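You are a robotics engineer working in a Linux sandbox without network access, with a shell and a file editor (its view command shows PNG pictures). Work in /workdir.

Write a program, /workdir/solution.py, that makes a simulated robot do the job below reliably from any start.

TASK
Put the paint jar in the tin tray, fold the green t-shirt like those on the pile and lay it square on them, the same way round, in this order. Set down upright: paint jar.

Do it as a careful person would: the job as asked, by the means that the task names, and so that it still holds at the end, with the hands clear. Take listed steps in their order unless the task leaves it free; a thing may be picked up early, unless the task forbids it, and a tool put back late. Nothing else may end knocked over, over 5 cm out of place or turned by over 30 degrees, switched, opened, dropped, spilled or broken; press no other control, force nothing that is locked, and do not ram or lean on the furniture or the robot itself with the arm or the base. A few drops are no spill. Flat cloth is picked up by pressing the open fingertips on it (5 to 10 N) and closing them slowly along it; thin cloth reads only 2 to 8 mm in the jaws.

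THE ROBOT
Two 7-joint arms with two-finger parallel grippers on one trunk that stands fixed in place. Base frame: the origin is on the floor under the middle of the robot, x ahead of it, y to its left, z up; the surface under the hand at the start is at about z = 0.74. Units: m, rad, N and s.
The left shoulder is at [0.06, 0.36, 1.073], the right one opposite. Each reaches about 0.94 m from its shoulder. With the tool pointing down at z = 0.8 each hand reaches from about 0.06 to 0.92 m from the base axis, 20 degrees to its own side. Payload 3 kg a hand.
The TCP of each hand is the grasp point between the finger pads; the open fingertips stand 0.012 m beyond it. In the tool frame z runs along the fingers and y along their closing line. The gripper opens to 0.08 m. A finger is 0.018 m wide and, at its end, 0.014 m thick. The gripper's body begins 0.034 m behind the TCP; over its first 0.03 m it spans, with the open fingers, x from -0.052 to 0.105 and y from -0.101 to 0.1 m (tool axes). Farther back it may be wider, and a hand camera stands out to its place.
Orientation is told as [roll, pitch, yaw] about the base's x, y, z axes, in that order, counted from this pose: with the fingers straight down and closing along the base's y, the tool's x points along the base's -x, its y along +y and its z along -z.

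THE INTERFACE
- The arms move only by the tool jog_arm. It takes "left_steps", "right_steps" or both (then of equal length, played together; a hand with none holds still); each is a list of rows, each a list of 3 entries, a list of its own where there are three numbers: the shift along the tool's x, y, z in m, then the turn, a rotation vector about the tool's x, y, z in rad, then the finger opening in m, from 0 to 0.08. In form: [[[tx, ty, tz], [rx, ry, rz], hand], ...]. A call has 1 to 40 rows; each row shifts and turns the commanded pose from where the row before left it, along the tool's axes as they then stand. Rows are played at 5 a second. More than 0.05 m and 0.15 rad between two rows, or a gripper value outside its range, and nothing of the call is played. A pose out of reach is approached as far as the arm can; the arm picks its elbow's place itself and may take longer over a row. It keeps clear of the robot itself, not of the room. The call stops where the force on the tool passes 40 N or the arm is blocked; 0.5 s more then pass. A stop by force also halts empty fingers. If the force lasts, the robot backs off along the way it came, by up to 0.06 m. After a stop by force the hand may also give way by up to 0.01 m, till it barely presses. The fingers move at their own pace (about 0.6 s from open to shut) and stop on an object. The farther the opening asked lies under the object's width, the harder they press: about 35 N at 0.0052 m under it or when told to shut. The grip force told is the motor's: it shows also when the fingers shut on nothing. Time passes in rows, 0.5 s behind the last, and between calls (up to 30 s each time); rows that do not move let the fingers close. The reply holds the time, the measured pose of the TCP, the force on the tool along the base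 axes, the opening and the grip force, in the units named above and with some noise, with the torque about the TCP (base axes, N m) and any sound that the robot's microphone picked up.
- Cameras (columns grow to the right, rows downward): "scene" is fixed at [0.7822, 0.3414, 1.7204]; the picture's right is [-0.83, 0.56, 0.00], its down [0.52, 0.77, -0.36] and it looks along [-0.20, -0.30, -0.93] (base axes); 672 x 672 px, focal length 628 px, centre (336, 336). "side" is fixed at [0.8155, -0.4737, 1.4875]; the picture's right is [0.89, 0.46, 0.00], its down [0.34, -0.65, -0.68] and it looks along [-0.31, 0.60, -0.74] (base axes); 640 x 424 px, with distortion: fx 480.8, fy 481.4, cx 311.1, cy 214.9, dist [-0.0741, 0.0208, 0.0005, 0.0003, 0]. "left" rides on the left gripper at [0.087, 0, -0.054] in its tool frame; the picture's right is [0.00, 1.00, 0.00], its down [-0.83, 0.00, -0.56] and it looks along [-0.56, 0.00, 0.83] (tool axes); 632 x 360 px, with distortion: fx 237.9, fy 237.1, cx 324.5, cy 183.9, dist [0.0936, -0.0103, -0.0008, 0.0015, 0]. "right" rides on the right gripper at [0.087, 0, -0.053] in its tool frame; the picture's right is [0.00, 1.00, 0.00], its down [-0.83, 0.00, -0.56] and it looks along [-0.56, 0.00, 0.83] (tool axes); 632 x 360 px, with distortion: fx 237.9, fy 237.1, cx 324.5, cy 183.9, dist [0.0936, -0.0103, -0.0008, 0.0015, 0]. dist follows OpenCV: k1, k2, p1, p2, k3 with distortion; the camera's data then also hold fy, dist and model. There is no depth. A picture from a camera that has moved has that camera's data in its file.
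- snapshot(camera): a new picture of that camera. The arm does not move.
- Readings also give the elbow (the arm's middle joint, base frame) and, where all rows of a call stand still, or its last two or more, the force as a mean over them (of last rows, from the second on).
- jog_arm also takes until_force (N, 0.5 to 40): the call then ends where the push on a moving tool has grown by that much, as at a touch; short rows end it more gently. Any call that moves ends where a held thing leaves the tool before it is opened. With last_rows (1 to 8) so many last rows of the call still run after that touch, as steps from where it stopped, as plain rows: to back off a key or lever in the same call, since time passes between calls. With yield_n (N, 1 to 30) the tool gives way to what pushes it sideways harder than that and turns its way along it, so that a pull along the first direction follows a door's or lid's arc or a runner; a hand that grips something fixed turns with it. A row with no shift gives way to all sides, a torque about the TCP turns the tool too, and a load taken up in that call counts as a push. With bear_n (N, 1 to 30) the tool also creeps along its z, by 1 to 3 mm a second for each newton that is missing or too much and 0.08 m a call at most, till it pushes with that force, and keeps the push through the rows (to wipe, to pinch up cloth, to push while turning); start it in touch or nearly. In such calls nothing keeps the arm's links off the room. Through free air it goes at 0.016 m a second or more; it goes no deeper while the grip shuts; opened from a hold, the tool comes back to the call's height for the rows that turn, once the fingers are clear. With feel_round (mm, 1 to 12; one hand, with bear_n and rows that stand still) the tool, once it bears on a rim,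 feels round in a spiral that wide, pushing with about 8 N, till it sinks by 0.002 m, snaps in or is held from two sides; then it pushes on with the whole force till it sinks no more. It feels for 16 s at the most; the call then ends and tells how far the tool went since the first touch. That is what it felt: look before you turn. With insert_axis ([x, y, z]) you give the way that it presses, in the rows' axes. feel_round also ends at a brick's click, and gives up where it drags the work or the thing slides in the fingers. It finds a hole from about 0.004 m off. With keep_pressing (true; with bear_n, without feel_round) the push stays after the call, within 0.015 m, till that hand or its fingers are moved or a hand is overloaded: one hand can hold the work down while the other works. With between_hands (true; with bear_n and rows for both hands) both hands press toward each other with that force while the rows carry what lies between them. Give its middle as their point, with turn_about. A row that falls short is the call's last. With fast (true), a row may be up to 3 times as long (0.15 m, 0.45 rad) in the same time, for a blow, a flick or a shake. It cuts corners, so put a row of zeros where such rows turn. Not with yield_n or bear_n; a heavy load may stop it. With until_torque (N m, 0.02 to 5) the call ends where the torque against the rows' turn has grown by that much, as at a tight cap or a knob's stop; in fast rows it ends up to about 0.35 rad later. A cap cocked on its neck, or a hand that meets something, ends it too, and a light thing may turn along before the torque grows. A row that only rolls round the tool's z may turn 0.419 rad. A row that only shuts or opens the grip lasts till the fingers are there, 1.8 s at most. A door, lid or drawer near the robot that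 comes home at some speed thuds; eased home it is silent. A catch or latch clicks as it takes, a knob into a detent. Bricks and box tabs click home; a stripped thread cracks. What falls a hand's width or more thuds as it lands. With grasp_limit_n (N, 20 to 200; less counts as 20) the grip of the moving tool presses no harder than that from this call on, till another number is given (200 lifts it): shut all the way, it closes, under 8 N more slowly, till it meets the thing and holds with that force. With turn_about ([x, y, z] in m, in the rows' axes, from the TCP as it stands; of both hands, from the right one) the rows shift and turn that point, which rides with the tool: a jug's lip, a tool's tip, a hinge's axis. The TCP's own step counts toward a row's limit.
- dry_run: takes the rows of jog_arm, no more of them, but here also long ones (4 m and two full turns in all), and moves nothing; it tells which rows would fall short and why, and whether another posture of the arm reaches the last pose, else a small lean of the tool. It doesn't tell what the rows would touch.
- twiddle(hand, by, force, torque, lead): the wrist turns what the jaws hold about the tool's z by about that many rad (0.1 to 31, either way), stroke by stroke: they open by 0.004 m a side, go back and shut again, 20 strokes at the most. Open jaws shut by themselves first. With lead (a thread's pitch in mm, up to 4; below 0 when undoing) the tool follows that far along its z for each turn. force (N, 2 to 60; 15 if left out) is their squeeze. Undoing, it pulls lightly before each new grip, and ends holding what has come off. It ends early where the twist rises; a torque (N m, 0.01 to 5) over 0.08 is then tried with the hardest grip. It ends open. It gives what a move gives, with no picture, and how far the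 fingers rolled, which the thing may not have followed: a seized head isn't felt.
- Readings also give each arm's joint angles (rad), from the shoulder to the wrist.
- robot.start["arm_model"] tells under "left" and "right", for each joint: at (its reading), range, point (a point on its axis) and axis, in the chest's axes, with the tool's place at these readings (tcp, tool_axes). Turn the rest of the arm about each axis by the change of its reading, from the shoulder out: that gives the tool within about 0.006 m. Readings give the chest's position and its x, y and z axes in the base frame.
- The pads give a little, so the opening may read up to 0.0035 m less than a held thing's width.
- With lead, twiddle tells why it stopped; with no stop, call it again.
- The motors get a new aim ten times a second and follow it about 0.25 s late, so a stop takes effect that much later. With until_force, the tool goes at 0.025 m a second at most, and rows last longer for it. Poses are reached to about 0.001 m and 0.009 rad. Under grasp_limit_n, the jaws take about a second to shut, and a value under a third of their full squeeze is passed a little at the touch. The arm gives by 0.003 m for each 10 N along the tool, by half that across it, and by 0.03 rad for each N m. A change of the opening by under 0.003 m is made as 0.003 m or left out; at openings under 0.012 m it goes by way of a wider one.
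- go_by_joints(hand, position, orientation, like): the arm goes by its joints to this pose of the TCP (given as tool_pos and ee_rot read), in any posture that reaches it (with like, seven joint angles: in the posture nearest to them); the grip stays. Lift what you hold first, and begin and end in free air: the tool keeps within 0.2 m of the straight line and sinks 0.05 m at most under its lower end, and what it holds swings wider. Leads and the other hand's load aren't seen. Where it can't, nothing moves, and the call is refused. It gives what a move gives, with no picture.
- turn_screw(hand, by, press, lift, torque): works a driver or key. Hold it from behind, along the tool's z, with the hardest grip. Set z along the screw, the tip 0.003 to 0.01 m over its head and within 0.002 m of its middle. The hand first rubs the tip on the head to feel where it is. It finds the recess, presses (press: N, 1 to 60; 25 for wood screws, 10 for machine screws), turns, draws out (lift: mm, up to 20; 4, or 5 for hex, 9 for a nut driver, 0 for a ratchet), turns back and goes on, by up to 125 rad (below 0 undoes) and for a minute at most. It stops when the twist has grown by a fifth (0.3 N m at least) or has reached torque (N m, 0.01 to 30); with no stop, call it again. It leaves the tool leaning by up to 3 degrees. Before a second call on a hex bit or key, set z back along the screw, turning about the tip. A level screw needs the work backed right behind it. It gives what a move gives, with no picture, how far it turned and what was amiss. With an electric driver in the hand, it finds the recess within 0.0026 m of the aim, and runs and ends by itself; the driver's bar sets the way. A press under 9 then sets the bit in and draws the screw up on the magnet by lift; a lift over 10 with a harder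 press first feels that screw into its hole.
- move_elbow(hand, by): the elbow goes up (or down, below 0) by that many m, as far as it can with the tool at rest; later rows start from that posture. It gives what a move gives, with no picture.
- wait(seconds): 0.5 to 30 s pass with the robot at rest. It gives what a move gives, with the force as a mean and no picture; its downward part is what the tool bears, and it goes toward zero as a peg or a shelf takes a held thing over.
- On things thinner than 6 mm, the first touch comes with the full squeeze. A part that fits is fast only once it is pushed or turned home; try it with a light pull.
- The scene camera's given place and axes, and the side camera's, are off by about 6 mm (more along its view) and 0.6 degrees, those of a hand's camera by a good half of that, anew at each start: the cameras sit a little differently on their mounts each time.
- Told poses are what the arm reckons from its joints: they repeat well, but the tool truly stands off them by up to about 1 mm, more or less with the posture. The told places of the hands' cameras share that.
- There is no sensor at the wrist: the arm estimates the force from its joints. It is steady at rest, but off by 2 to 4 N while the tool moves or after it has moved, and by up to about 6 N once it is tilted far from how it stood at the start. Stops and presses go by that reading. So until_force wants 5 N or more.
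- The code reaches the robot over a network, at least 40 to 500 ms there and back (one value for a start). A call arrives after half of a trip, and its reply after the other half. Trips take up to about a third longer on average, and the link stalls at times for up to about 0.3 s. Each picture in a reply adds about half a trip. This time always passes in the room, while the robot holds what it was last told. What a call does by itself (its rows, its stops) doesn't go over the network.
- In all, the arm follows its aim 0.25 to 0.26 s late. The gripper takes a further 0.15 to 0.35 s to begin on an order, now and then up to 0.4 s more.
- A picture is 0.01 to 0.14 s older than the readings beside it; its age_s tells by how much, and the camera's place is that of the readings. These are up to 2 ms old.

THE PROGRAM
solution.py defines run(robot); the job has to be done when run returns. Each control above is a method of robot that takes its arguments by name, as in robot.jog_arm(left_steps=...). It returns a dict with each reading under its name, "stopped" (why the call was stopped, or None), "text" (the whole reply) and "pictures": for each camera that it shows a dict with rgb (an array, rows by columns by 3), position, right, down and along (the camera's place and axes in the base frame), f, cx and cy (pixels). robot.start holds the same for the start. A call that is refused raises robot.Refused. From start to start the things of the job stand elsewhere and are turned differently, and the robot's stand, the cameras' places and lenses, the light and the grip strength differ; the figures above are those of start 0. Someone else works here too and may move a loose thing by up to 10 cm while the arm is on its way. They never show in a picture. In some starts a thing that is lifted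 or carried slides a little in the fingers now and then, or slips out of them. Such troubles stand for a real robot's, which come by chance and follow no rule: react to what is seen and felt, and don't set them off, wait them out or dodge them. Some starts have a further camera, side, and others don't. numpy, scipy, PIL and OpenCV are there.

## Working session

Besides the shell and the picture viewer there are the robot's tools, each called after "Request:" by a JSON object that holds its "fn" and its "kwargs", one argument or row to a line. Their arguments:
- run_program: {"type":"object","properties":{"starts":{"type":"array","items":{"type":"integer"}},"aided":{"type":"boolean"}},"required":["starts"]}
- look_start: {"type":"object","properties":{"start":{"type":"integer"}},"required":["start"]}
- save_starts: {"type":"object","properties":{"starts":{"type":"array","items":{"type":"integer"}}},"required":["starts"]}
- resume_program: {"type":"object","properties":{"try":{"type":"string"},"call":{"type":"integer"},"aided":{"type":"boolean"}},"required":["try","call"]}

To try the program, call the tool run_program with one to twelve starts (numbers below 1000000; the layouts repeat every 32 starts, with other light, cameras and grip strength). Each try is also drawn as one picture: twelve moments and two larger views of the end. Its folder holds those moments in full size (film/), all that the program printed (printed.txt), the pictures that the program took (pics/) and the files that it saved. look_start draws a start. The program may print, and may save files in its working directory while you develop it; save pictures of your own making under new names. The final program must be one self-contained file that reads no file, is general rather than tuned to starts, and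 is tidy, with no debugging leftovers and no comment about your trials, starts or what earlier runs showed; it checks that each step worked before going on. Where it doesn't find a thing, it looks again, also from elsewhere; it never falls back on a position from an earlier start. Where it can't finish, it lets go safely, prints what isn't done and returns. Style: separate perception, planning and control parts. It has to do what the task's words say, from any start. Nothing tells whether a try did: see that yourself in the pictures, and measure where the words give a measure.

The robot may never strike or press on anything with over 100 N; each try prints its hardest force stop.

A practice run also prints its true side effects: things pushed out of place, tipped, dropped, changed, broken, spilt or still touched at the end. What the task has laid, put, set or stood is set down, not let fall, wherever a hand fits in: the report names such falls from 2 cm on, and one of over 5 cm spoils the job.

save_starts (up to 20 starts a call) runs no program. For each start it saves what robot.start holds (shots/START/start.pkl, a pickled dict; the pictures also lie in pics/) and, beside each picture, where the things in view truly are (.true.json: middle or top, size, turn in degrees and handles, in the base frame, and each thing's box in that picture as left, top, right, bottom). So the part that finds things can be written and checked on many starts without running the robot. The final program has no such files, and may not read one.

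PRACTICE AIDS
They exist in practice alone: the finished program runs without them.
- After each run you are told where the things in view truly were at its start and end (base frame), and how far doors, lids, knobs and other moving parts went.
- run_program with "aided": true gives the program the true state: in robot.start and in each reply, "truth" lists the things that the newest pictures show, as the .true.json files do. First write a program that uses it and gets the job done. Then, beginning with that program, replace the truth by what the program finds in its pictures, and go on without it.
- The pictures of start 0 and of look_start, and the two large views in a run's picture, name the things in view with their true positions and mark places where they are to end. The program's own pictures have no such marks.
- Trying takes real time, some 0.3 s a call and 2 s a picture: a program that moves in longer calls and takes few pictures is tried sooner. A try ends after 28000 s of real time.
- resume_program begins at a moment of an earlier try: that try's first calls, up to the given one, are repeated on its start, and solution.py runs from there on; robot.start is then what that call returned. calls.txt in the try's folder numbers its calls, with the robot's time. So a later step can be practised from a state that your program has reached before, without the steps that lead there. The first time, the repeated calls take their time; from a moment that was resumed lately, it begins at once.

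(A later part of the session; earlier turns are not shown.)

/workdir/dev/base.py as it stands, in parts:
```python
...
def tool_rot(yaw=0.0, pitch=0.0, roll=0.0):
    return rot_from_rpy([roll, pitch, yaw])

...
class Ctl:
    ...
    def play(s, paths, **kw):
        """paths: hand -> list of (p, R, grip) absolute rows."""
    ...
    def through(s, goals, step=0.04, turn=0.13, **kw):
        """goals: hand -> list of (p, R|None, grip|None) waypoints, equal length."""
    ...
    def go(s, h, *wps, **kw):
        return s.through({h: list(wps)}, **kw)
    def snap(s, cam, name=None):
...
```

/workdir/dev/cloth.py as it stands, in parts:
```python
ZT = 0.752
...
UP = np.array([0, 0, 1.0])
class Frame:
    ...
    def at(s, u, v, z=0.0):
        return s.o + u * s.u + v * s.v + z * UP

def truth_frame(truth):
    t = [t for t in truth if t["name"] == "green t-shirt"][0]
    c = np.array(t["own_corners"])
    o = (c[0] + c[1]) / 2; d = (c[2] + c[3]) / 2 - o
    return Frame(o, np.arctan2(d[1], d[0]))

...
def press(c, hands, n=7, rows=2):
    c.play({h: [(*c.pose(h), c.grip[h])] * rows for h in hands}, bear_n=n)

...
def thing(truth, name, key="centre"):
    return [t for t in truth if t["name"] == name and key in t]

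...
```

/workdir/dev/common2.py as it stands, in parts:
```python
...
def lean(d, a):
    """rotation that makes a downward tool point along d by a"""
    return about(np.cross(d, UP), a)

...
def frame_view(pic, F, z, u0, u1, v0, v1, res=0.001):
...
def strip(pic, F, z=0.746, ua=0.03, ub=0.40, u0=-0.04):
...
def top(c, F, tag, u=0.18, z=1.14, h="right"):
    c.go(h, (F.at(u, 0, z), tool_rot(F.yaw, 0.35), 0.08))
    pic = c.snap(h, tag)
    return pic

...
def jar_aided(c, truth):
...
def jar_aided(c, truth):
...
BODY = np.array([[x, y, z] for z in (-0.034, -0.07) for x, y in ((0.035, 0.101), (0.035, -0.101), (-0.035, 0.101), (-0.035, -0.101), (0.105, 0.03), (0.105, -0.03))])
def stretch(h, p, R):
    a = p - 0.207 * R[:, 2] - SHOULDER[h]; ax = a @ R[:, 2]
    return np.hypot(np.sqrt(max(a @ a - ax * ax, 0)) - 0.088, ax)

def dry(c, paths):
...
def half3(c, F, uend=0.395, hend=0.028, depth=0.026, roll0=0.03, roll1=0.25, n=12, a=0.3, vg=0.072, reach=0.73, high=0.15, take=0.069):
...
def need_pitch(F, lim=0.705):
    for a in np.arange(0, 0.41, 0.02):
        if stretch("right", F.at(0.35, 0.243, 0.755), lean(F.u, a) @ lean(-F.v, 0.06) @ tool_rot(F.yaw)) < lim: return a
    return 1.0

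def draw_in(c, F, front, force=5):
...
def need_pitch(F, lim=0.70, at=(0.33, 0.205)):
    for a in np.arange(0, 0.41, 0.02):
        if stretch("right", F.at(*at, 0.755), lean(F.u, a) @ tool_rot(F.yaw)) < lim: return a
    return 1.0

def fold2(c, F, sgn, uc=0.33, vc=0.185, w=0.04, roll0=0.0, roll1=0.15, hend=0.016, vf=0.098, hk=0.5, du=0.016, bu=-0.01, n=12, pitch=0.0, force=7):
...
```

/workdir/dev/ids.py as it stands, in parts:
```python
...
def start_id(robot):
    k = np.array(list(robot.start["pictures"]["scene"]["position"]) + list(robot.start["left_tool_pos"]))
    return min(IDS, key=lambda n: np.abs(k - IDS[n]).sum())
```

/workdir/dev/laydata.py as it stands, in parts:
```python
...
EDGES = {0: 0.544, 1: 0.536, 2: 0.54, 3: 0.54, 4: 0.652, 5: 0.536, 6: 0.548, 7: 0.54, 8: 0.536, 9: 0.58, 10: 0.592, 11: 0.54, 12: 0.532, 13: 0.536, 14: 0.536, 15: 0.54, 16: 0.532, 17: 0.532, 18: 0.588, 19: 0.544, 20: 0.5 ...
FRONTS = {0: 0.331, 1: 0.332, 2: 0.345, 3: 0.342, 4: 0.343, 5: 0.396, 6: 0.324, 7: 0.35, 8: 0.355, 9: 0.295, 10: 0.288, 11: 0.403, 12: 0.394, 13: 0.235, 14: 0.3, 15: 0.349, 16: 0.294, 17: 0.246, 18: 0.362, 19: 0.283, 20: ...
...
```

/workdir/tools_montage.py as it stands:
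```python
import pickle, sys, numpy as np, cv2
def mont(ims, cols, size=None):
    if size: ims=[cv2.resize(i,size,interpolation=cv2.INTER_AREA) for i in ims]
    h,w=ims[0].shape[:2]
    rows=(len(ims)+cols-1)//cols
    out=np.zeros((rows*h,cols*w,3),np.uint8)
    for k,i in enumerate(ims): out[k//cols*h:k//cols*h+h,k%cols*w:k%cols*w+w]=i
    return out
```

```bash
cd /workdir; cat dev/laydata.py | cut -c1-400; cat vh.py; cat vz.py; nproc; free -g
```

```text
PILES = {0: [0.506, 0.278, -0.035], 1: [0.538, 0.379, 0.017], 2: [0.522, 0.376, 0.14], 3: [0.518, 0.344, -0.157], 4: [0.498, 0.408, 0.0], 5: [0.568, 0.3, 0.192], 6: [0.528, 0.242, -0.157], 7: [0.51, 0.316, 0.122], 8: [0.523, 0.34, 0.314], 9: [0.484, 0.356, 0.192], 10: [0.481, 0.356, -0.297], 11: [0.567, 0.358, -0.157], 12: [0.572, 0.329, 0.017], 13: [0.427, 0.287, -0.105], 14: [0.483, 0.363, -0.05
SHIRTS = {0: [0.456, -0.166, -0.006], 1: [0.399, -0.22, 0.165], 2: [0.412, -0.18, -0.012], 3: [0.415, -0.219, 0.114], 4: [0.384, -0.112, 0.098], 5: [0.487, -0.116, -0.103], 6: [0.412, -0.217, 0.21], 7: [0.462, -0.162, 0.025], 8: [0.404, -0.215, 0.185], 9: [0.329, -0.143, 0.133], 10: [0.373, -0.175, 0.267], 11: [0.47, -0.163, -0.058], 12: [0.41, -0.205, 0.052], 13: [0.263, -0.117, 0.042], 14: [0.32
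EDGES = {0: 0.544, 1: 0.536, 2: 0.54, 3: 0.54, 4: 0.652, 5: 0.536, 6: 0.548, 7: 0.54, 8: 0.536, 9: 0.58, 10: 0.592, 11: 0.54, 12: 0.532, 13: 0.536, 14: 0.536, 15: 0.54, 16: 0.532, 17: 0.532, 18: 0.588, 19: 0.544, 20: 0.532, 21: 0.532, 22: 0.544, 23: 0.538, 24: 0.544, 25: 0.54, 26: 0.536, 27: 0.636, 28: 0.536, 29: 0.548, 30: 0.544, 31: 0.54}
FRONTS = {0: 0.331, 1: 0.332, 2: 0.345, 3: 0.342, 4: 0.343, 5: 0.396, 6: 0.324, 7: 0.35, 8: 0.355, 9: 0.295, 10: 0.288, 11: 0.403, 12: 0.394, 13: 0.235, 14: 0.3, 15: 0.349, 16: 0.294, 17: 0.246, 18: 0.362, 19: 0.283, 20: 0.339, 21: 0.34, 22: 0.245, 23: 0.334, 24: 0.347, 25: 0.245, 26: 0.297, 27: 0.397, 28: 0.239, 29: 0.39, 30: 0.34, 31: 0.244}
RIGHTS = {0: -0.473, 1: -0.481, 2: -0.472, 3: -0.477, 4: -0.376, 5: -0.47, 6: -0.473, 7: -0.484, 8: -0.481, 9: -0.422, 10: -0.422, 11: -0.478, 12: -0.474, 13: -0.48, 14: -0.468, 15: -0.472, 16: -0.477, 17: -0.478, 18: -0.423, 19: -0.466, 20: -0.484, 21: -0.476, 22: -0.481, 23: -0.481, 24: -0.474, 25: -0.473, 26: -0.473, 27: -0.374, 28: -0.463, 29: -0.473, 30: -0.478, 31: -0.475}
import sys, cv2, pickle, numpy as np, glob
sys.path.insert(0,'dev')
from base import project
# vh.py run names [starts] : one column a start, one row a picture name; six columns a block
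names=sys.argv[2].split(','); dirs=sorted(glob.glob('runs/%s_*'%(sys.argv[1] if sys.argv[1]!='last' else sorted(glob.glob('runs/*'))[-1][5:8])),key=lambda d:int(d.split('start')[-1]))
if len(sys.argv)>3: dirs=[d for d in dirs if d.split('start')[-1] in sys.argv[3].split(',')]
N=250; cols=[]
for d in dirs:
  col=[]
  for name in names:
    try:
        p,_=pickle.load(open(f'{d}/{name}.pkl','rb')); fr=pickle.load(open(d+'/frame.pkl','rb'))
    except Exception as e: col.append(np.zeros((N,N,3),np.uint8)); continue
    pile=name.startswith('pile')
    if name[0]=='s' and name[1].isdigit():
        o,yaw=fr[2:4]; q=np.array([o[0],o[1],0.79]); r=0.17
        if name=='s3': q=q+[0.0,0.07,0.12]; r=0.2
        if name=='s1': o,yaw=fr[:2]; q=np.array([o[0]+0.33*np.cos(yaw),o[1]+0.33*np.sin(yaw)+0.03,0.79]); r=0.17
        c=project(p,q); s=N/2/(r*p['f']/((q-p['position'])@p['along']))
        im=cv2.warpAffine(p['rgb'][...,::-1],np.array([[s,0,N/2-s*c[0]],[0,s,N/2-s*c[1]]]),(N,N),flags=cv2.INTER_CUBIC)
    else:
        uc,r,z=(0,0.16,0.797) if pile else (0.22,0.26,0.748) if name.startswith('strip') else (0.32,0.16,0.752)
        U,V=np.meshgrid(np.linspace(uc+r,uc-r,N),np.linspace(r,-r,N),indexing='ij')
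        o,yaw=fr[2:4] if pile else fr[:2]
        P=np.stack([o[0]+U*np.cos(yaw)-V*np.sin(yaw),o[1]+U*np.sin(yaw)+V*np.cos(yaw),0*U+z],-1)
        uv=np.nan_to_num(project(p,P),nan=-9).astype(np.float32)
        im=np.ascontiguousarray(cv2.remap(p['rgb'],uv[...,0],uv[...,1],cv2.INTER_CUBIC)[...,::-1])
    im=np.clip(im*(130/max(30,np.median(im[...,1])))**0.8,0,255).astype(np.uint8)
    if pile:
        for v in (-0.095,0.095): im[::6,int((r-v)/(2*r)*N)]=(0,0,255)
        for u in (-0.1145,0.1145): im[int((r-u)/(2*r)*N),::6]=(0,0,255)
    cv2.putText(im,d.split('start')[-1]+' '+name,(3,15),0,0.45,(0,255,255),1); col.append(im)
  cols.append(np.vstack(col))
k=6 if len(cols)>6 else len(cols)
while len(cols)%k: cols.append(0*cols[0])
cv2.imwrite('tmp/a.png',np.vstack([np.hstack(cols[i:i+k]) for i in range(0,len(cols),k)]))
import sys, cv2, pickle, numpy as np, glob
sys.path.insert(0,'dev')
from base import project
from tools_montage import mont
# vz.py run name u,v,z,r starts [frame 0|1] : crops round a point of the pile frame
run,name=sys.argv[1:3]; u,v,z,r=map(float,sys.argv[3].split(',')); ims=[]; fi=int(sys.argv[5]) if len(sys.argv)>5 else 1
for s in sys.argv[4].split(','):
  for nm in name.split(','):
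    d=f'runs/{run}_start{s}'
    p,_=pickle.load(open(f'{d}/{nm}.pkl','rb')); fr=pickle.load(open(d+'/frame.pkl','rb')); o,yaw=fr[2*fi:2*fi+2]
    q=np.array([o[0]+u*np.cos(yaw)-v*np.sin(yaw),o[1]+u*np.sin(yaw)+v*np.cos(yaw),z])
    c=project(p,q); k=200/(r*p['f']/((q-p['position'])@p['along']))
    im=cv2.warpAffine(p['rgb'][...,::-1],np.array([[k,0,200-k*c[0]],[0,k,150-k*c[1]]]),(400,300),flags=cv2.INTER_CUBIC)
    im=np.clip(im*(135/max(30,np.median(im[...,1])))**0.8,0,255).astype(np.uint8)
    cv2.putText(im,s+' '+nm,(3,15),0,0.5,(0,255,255),1); ims.append(im)
cv2.imwrite('tmp/a.png',mont(ims,4))
2
               total        used        free      shared  buff/cache   available
Mem:               3           0           3           0           0           3
Swap:              0           0           0
```

```bash
cd /workdir; python3 vh.py 020 packet,s5,pile; ls runs/020_start30 runs/020_start30/pics; cat runs/020_start30/printed.txt
```

```text
runs/020_start30:
calls.txt
film
film.png
frame.pkl
packet.pkl
packet.png
pics
pile.pkl
pile.png
printed.txt
s3.pkl
s3.png
s5.pkl
s5.png
solution.py
strip.pkl
strip.png

runs/020_start30/pics:
000_left.json
000_left.png
000_right.json
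000_right.png
000_scene.json
000_scene.png
000_side.json
000_side.png
002_left.json
002_left.png
004_left.json
004_left.png
026_right.json
026_right.png
039_right.json
039_right.png
047_side.json
047_side.png
051_side.json
051_side.png
056_left.json
056_left.png
SHORT right 34.2 [ 0.7332 -0.1836  0.7666] [ 0.73541361 -0.18241467  0.771     ] [0.134, 0.874, 0.115, 1.58, 0.099, 0.674, 0.061]
{'depth': 0.026, 'zend': 0.83, 'rel': 'up'} pitch 0.04 strip 0.188 0.193 packet w 0.190 0.192 len 0.224 (0.0018, 0.0018) (0.115, [0.0033, 0.0037])
leans [0.2, 0.6] every row is in reach
([0.0084, 0.0033], [0.0081, 0.0033])
```

View /workdir/tmp/a.png

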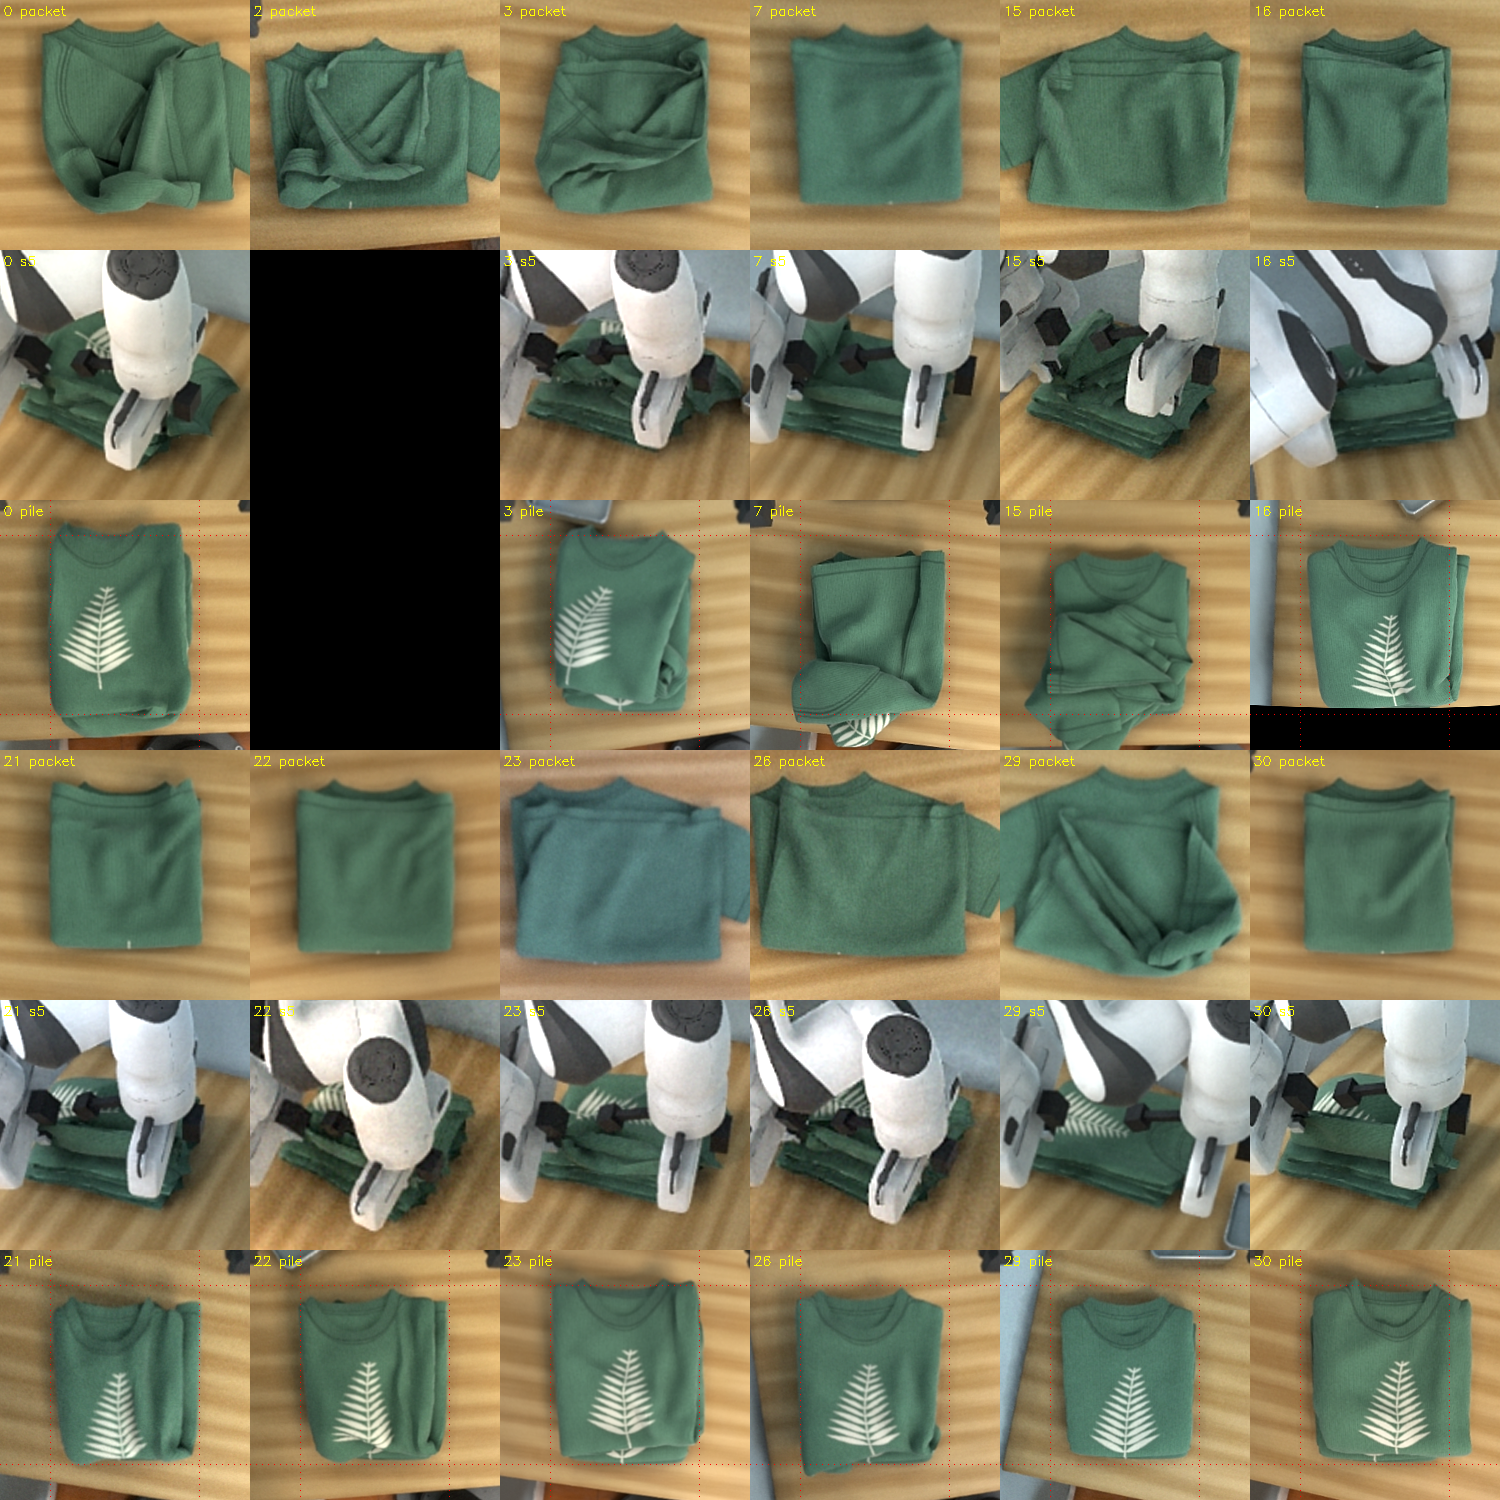

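```bash
cd /workdir; cat >> dev/common2.py <<'EOF'

def page3(c, G, P, length, ev, wall, depth=0.028, gap=0.008, a0=0.2, e=0.35, a2=(0.3, 0.8), W=0.19, hend=0.82, over=0.022, n=14, hk=0.8, un=0.024, ufar=0.04, du=0.008, force=7, rel='wide', dv=0.003, ar=1.15):
    w = depth + gap; H = ("left", "right")
    U = {"left": length - ufar, "right": un}; E = {"left": 0.0, "right": e}; A2 = dict(zip(H, a2))
    rot = lambda h, F, a: lean(F.v, a) @ lean(F.u, E[h]) @ tool_rot(F.yaw)
    def pose(h, tip, F, a):
        R = rot(h, F, a); return tip - 0.012 * R[:, 2], R
    p = {h: G.at(U[h] - 0.012 * np.sin(E[h]), ev(U[h]) - depth + w / 2, ZT + 0.02) for h in H}
    c.through({"left": [(p["left"] + 0.13 * UP + 0.08 * G.v, rot("left", G, -a0), w), (p["left"] + 0.04 * UP,), (p["left"],)],
               "right": [(p["right"] + 0.13 * UP - 0.04 * G.u - 0.08 * G.v, rot("right", G, -a0), w), (p["right"] + 0.04 * UP,), (p["right"],)]})
    press(c, H, n=force, rows=7)
    c.play({h: [(c.pose(h)[0] - G.v * (w / 2 - 0.004) * t, c.pose(h)[1], 0.0) for t in (0.1, 0.6, 1.0, 1.0)] for h in H}, bear_n=force)
    w0 = [c.last[h + "_width"] for h in H]
    t0 = {h: c.pose(h)[0] + 0.012 * c.pose(h)[1][:, 2] for h in H}
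    r = W - depth + 0.008
    Up = {h: U[h] - 0.1145 + du for h in H}
    stop = {h: P.at(Up[h], -W / 2 + depth + dv + 0.5 * (hend - 0.80), hend) for h in H}
    tip = {h: P.at(Up[h], W / 2 + over, 0.782 + r) for h in H}
    A1 = {"right": ar}
    for a in np.arange(0.0, 1.31, 0.05):
        A1["left"] = a; q, Q = pose("left", tip["left"], P, a)
        if (q + BODY @ Q.T)[:, 1].max() < wall: break
    L1 = {"left": (0, 0, 0), "right": (0.3, 0.9, ar)}
    goals = {h: [(c.pose(h)[0] + UP * 0.04,), pose(h, t0[h] + UP * 0.11 - G.v * 0.01, G, L1[h][0]), pose(h, t0[h] + UP * (r + 0.07), G, L1[h][1]),
                 pose(h, tip[h] - P.v * 0.16 + UP * 0.04, P, L1[h][2]), pose(h, tip[h] + UP * 0.035, P, A1[h])] for h in H}
    rows = {h: [] for h in H}
    for k in range(n + 1):
        a = np.pi / 2 * k / n; s = hk * np.sin(a) + (1 - hk) * k / n; d = hk * (1 - np.cos(a)) + (1 - hk) * k / n
        for h in H:
            rows[h].append((*pose(h, tip[h] + (stop[h] - tip[h]) * [s, s, d], P, A1[h] + (A2[h] - A1[h]) * (s if h == "left" else d)), 0.0))
    print("leans", [round(float(a), 2) for a in A1.values()], "stretch %.3f" % stretch("right", *rows["right"][0][:2]), dry(c, {h: goals[h][1:] + rows[h][::3] + rows[h][-1:] for h in H}))
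    el = [c.last["left_elbow"]]
    c.through({h: goals[h][:3] for h in H}, step=0.03, turn=0.12); el.append(c.last["left_elbow"])
    c.through({h: goals[h][3:] for h in H}, step=0.03, turn=0.12); el.append(c.last["left_elbow"])
    c.snap("side", "s3") if "side" in c.r.start["pictures"] else c.snap("scene", "s3")
    c.through({h: [rows[h][0]] for h in H}); c.play({h: rows[h][1:] for h in H}); el.append(c.last["left_elbow"])
    print("elbow y", [round(x[1], 2) for x in el])
    c.snap("side", "s5") if "side" in c.r.start["pictures"] else c.snap("scene", "s5")
    w1 = [c.last[h + "_width"] for h in H]
    out = {}
    for h in H:
        p1, Rb = c.pose(h); back = -Rb[:, 2] * 0.5 - P.v * 0.6
        side = Rb[:, 1] * np.sign(Rb[:, 1] @ P.v)
        if rel == 'wide': out[h] = [(p1 + side * s, Rb, 0.06) for s in (0.0, 0.008, 0.02, 0.026)] + [(p1 + side * 0.026 + back * t, Rb, 0.06) for t in (0.01, 0.025, 0.04, 0.06, 0.09)]
        else: out[h] = [(p1, Rb, 0.02)] + [(p1 + back * t, Rb, 0.03) for t in (0.005, 0.012, 0.025, 0.04, 0.06, 0.09)]
    c.play(out)
    c.through({"left": [(c.pose("left")[0] + UP * 0.08,)], "right": [(c.pose("right")[0] + [0, -0.3, 0.1], tool_rot(0))]})
    return w0, w1

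def smooth(c, P, us=(0.06, -0.05), v=-0.065, w0=0.03, stroke=0.03, force=3):
    h = "left"; R = tool_rot(P.yaw); zs = []
    for u in us:
        c.go(h, (P.at(u, v + w0 / 2 + 0.007, 0.85), R, w0), (P.at(u, v + w0 / 2 + 0.007, 0.825),))
        press(c, [h], n=force, rows=6)
        p, _ = c.pose(h); zs.append(round(float(p[2]), 4))
        c.play({h: [(p - P.v * stroke / 2 * t, R, w0 + stroke) for t in (0.1, 0.6, 1.0, 1.0)]}, bear_n=force)
        c.go(h, (c.pose(h)[0] + UP * 0.04,))
    return zs
EOF
cat > dev/e19.py <<'EOF'

VAR = {0: dict(rel='up'), 2: dict(hend=0.835, rel='up'), 3: dict(a2=(0.7, 0.8)), 7: dict(hend=0.835, a2=(0.7, 0.8)), 13: dict(), 16: dict(hend=0.835),
       17: dict(depth=0.034, hend=0.835, a2=(0.7, 0.8), rel='up'), 22: dict(depth=0.034, a2=(0.7, 0.8)), 26: dict(depth=0.024, a0=0.3), 29: dict(hend=0.81, a2=(0.7, 0.7)), 1: dict(hend=0.85, a2=(0.7, 0.9)), 25: dict(rel='up', depth=0.024, a0=0.3)}
def run(robot):
    c = Ctl(robot); truth = robot.start["truth"]; n = start_id(robot)
    F = truth_frame(truth); v = VAR[n]
    t = max(thing(truth, "folded green t-shirt"), key=lambda t: t["centre"][2])
    P = Frame(t["centre"], np.radians(t["yaw"] + 90))
    jar_aided(c, truth)
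    F = draw_in(c, F, FRONTS[n % 32]); pitch = min(0.4, need_pitch(F))
    ws = [fold2(c, F, sgn, du=0.008, pitch=pitch * (sgn > 0))[-13:] for sgn in (-1, 1)]
    G, wh0, wt0, ln = strip(top(c, F, "strip"), F)
    G, wsh = half3(c, G, vg=min(0.072, wh0 / 2 - 0.02))
    pic = top(c, G, "packet", u=0.27, z=1.08)
    H, wh, wt, ln = strip(pic, G, z=0.75, ua=0.26, ub=0.40, u0=0.1)
    def ev(u):
        m, us, vs = frame_view(pic, H, 0.748, u - 0.01, u + 0.01, -0.2, 0.2)
        return vs[m.any(0)].max()
    pickle.dump((G.o, G.yaw, P.o, P.yaw), open("frame.pkl", "wb"))
    print(v, "pitch %.2f strip %.3f %.3f packet w %.3f %.3f len %.3f" % (pitch, wh0, wt0, wh, wt, ln), ws, wsh)
    print(page3(c, H, P, ln, ev, EDGES[n % 32], **v))
    top(c, P, "pile", u=-0.04, z=1.05, h="left")
    print(smooth(c, P))
    top(c, P, "pile2", u=-0.04, z=1.05, h="left")
EOF
cat dev/base.py dev/cloth.py dev/ids.py dev/laydata.py dev/common2.py dev/e19.py > solution.py; python3 -c "import solution"
```

```text
(no output)
```

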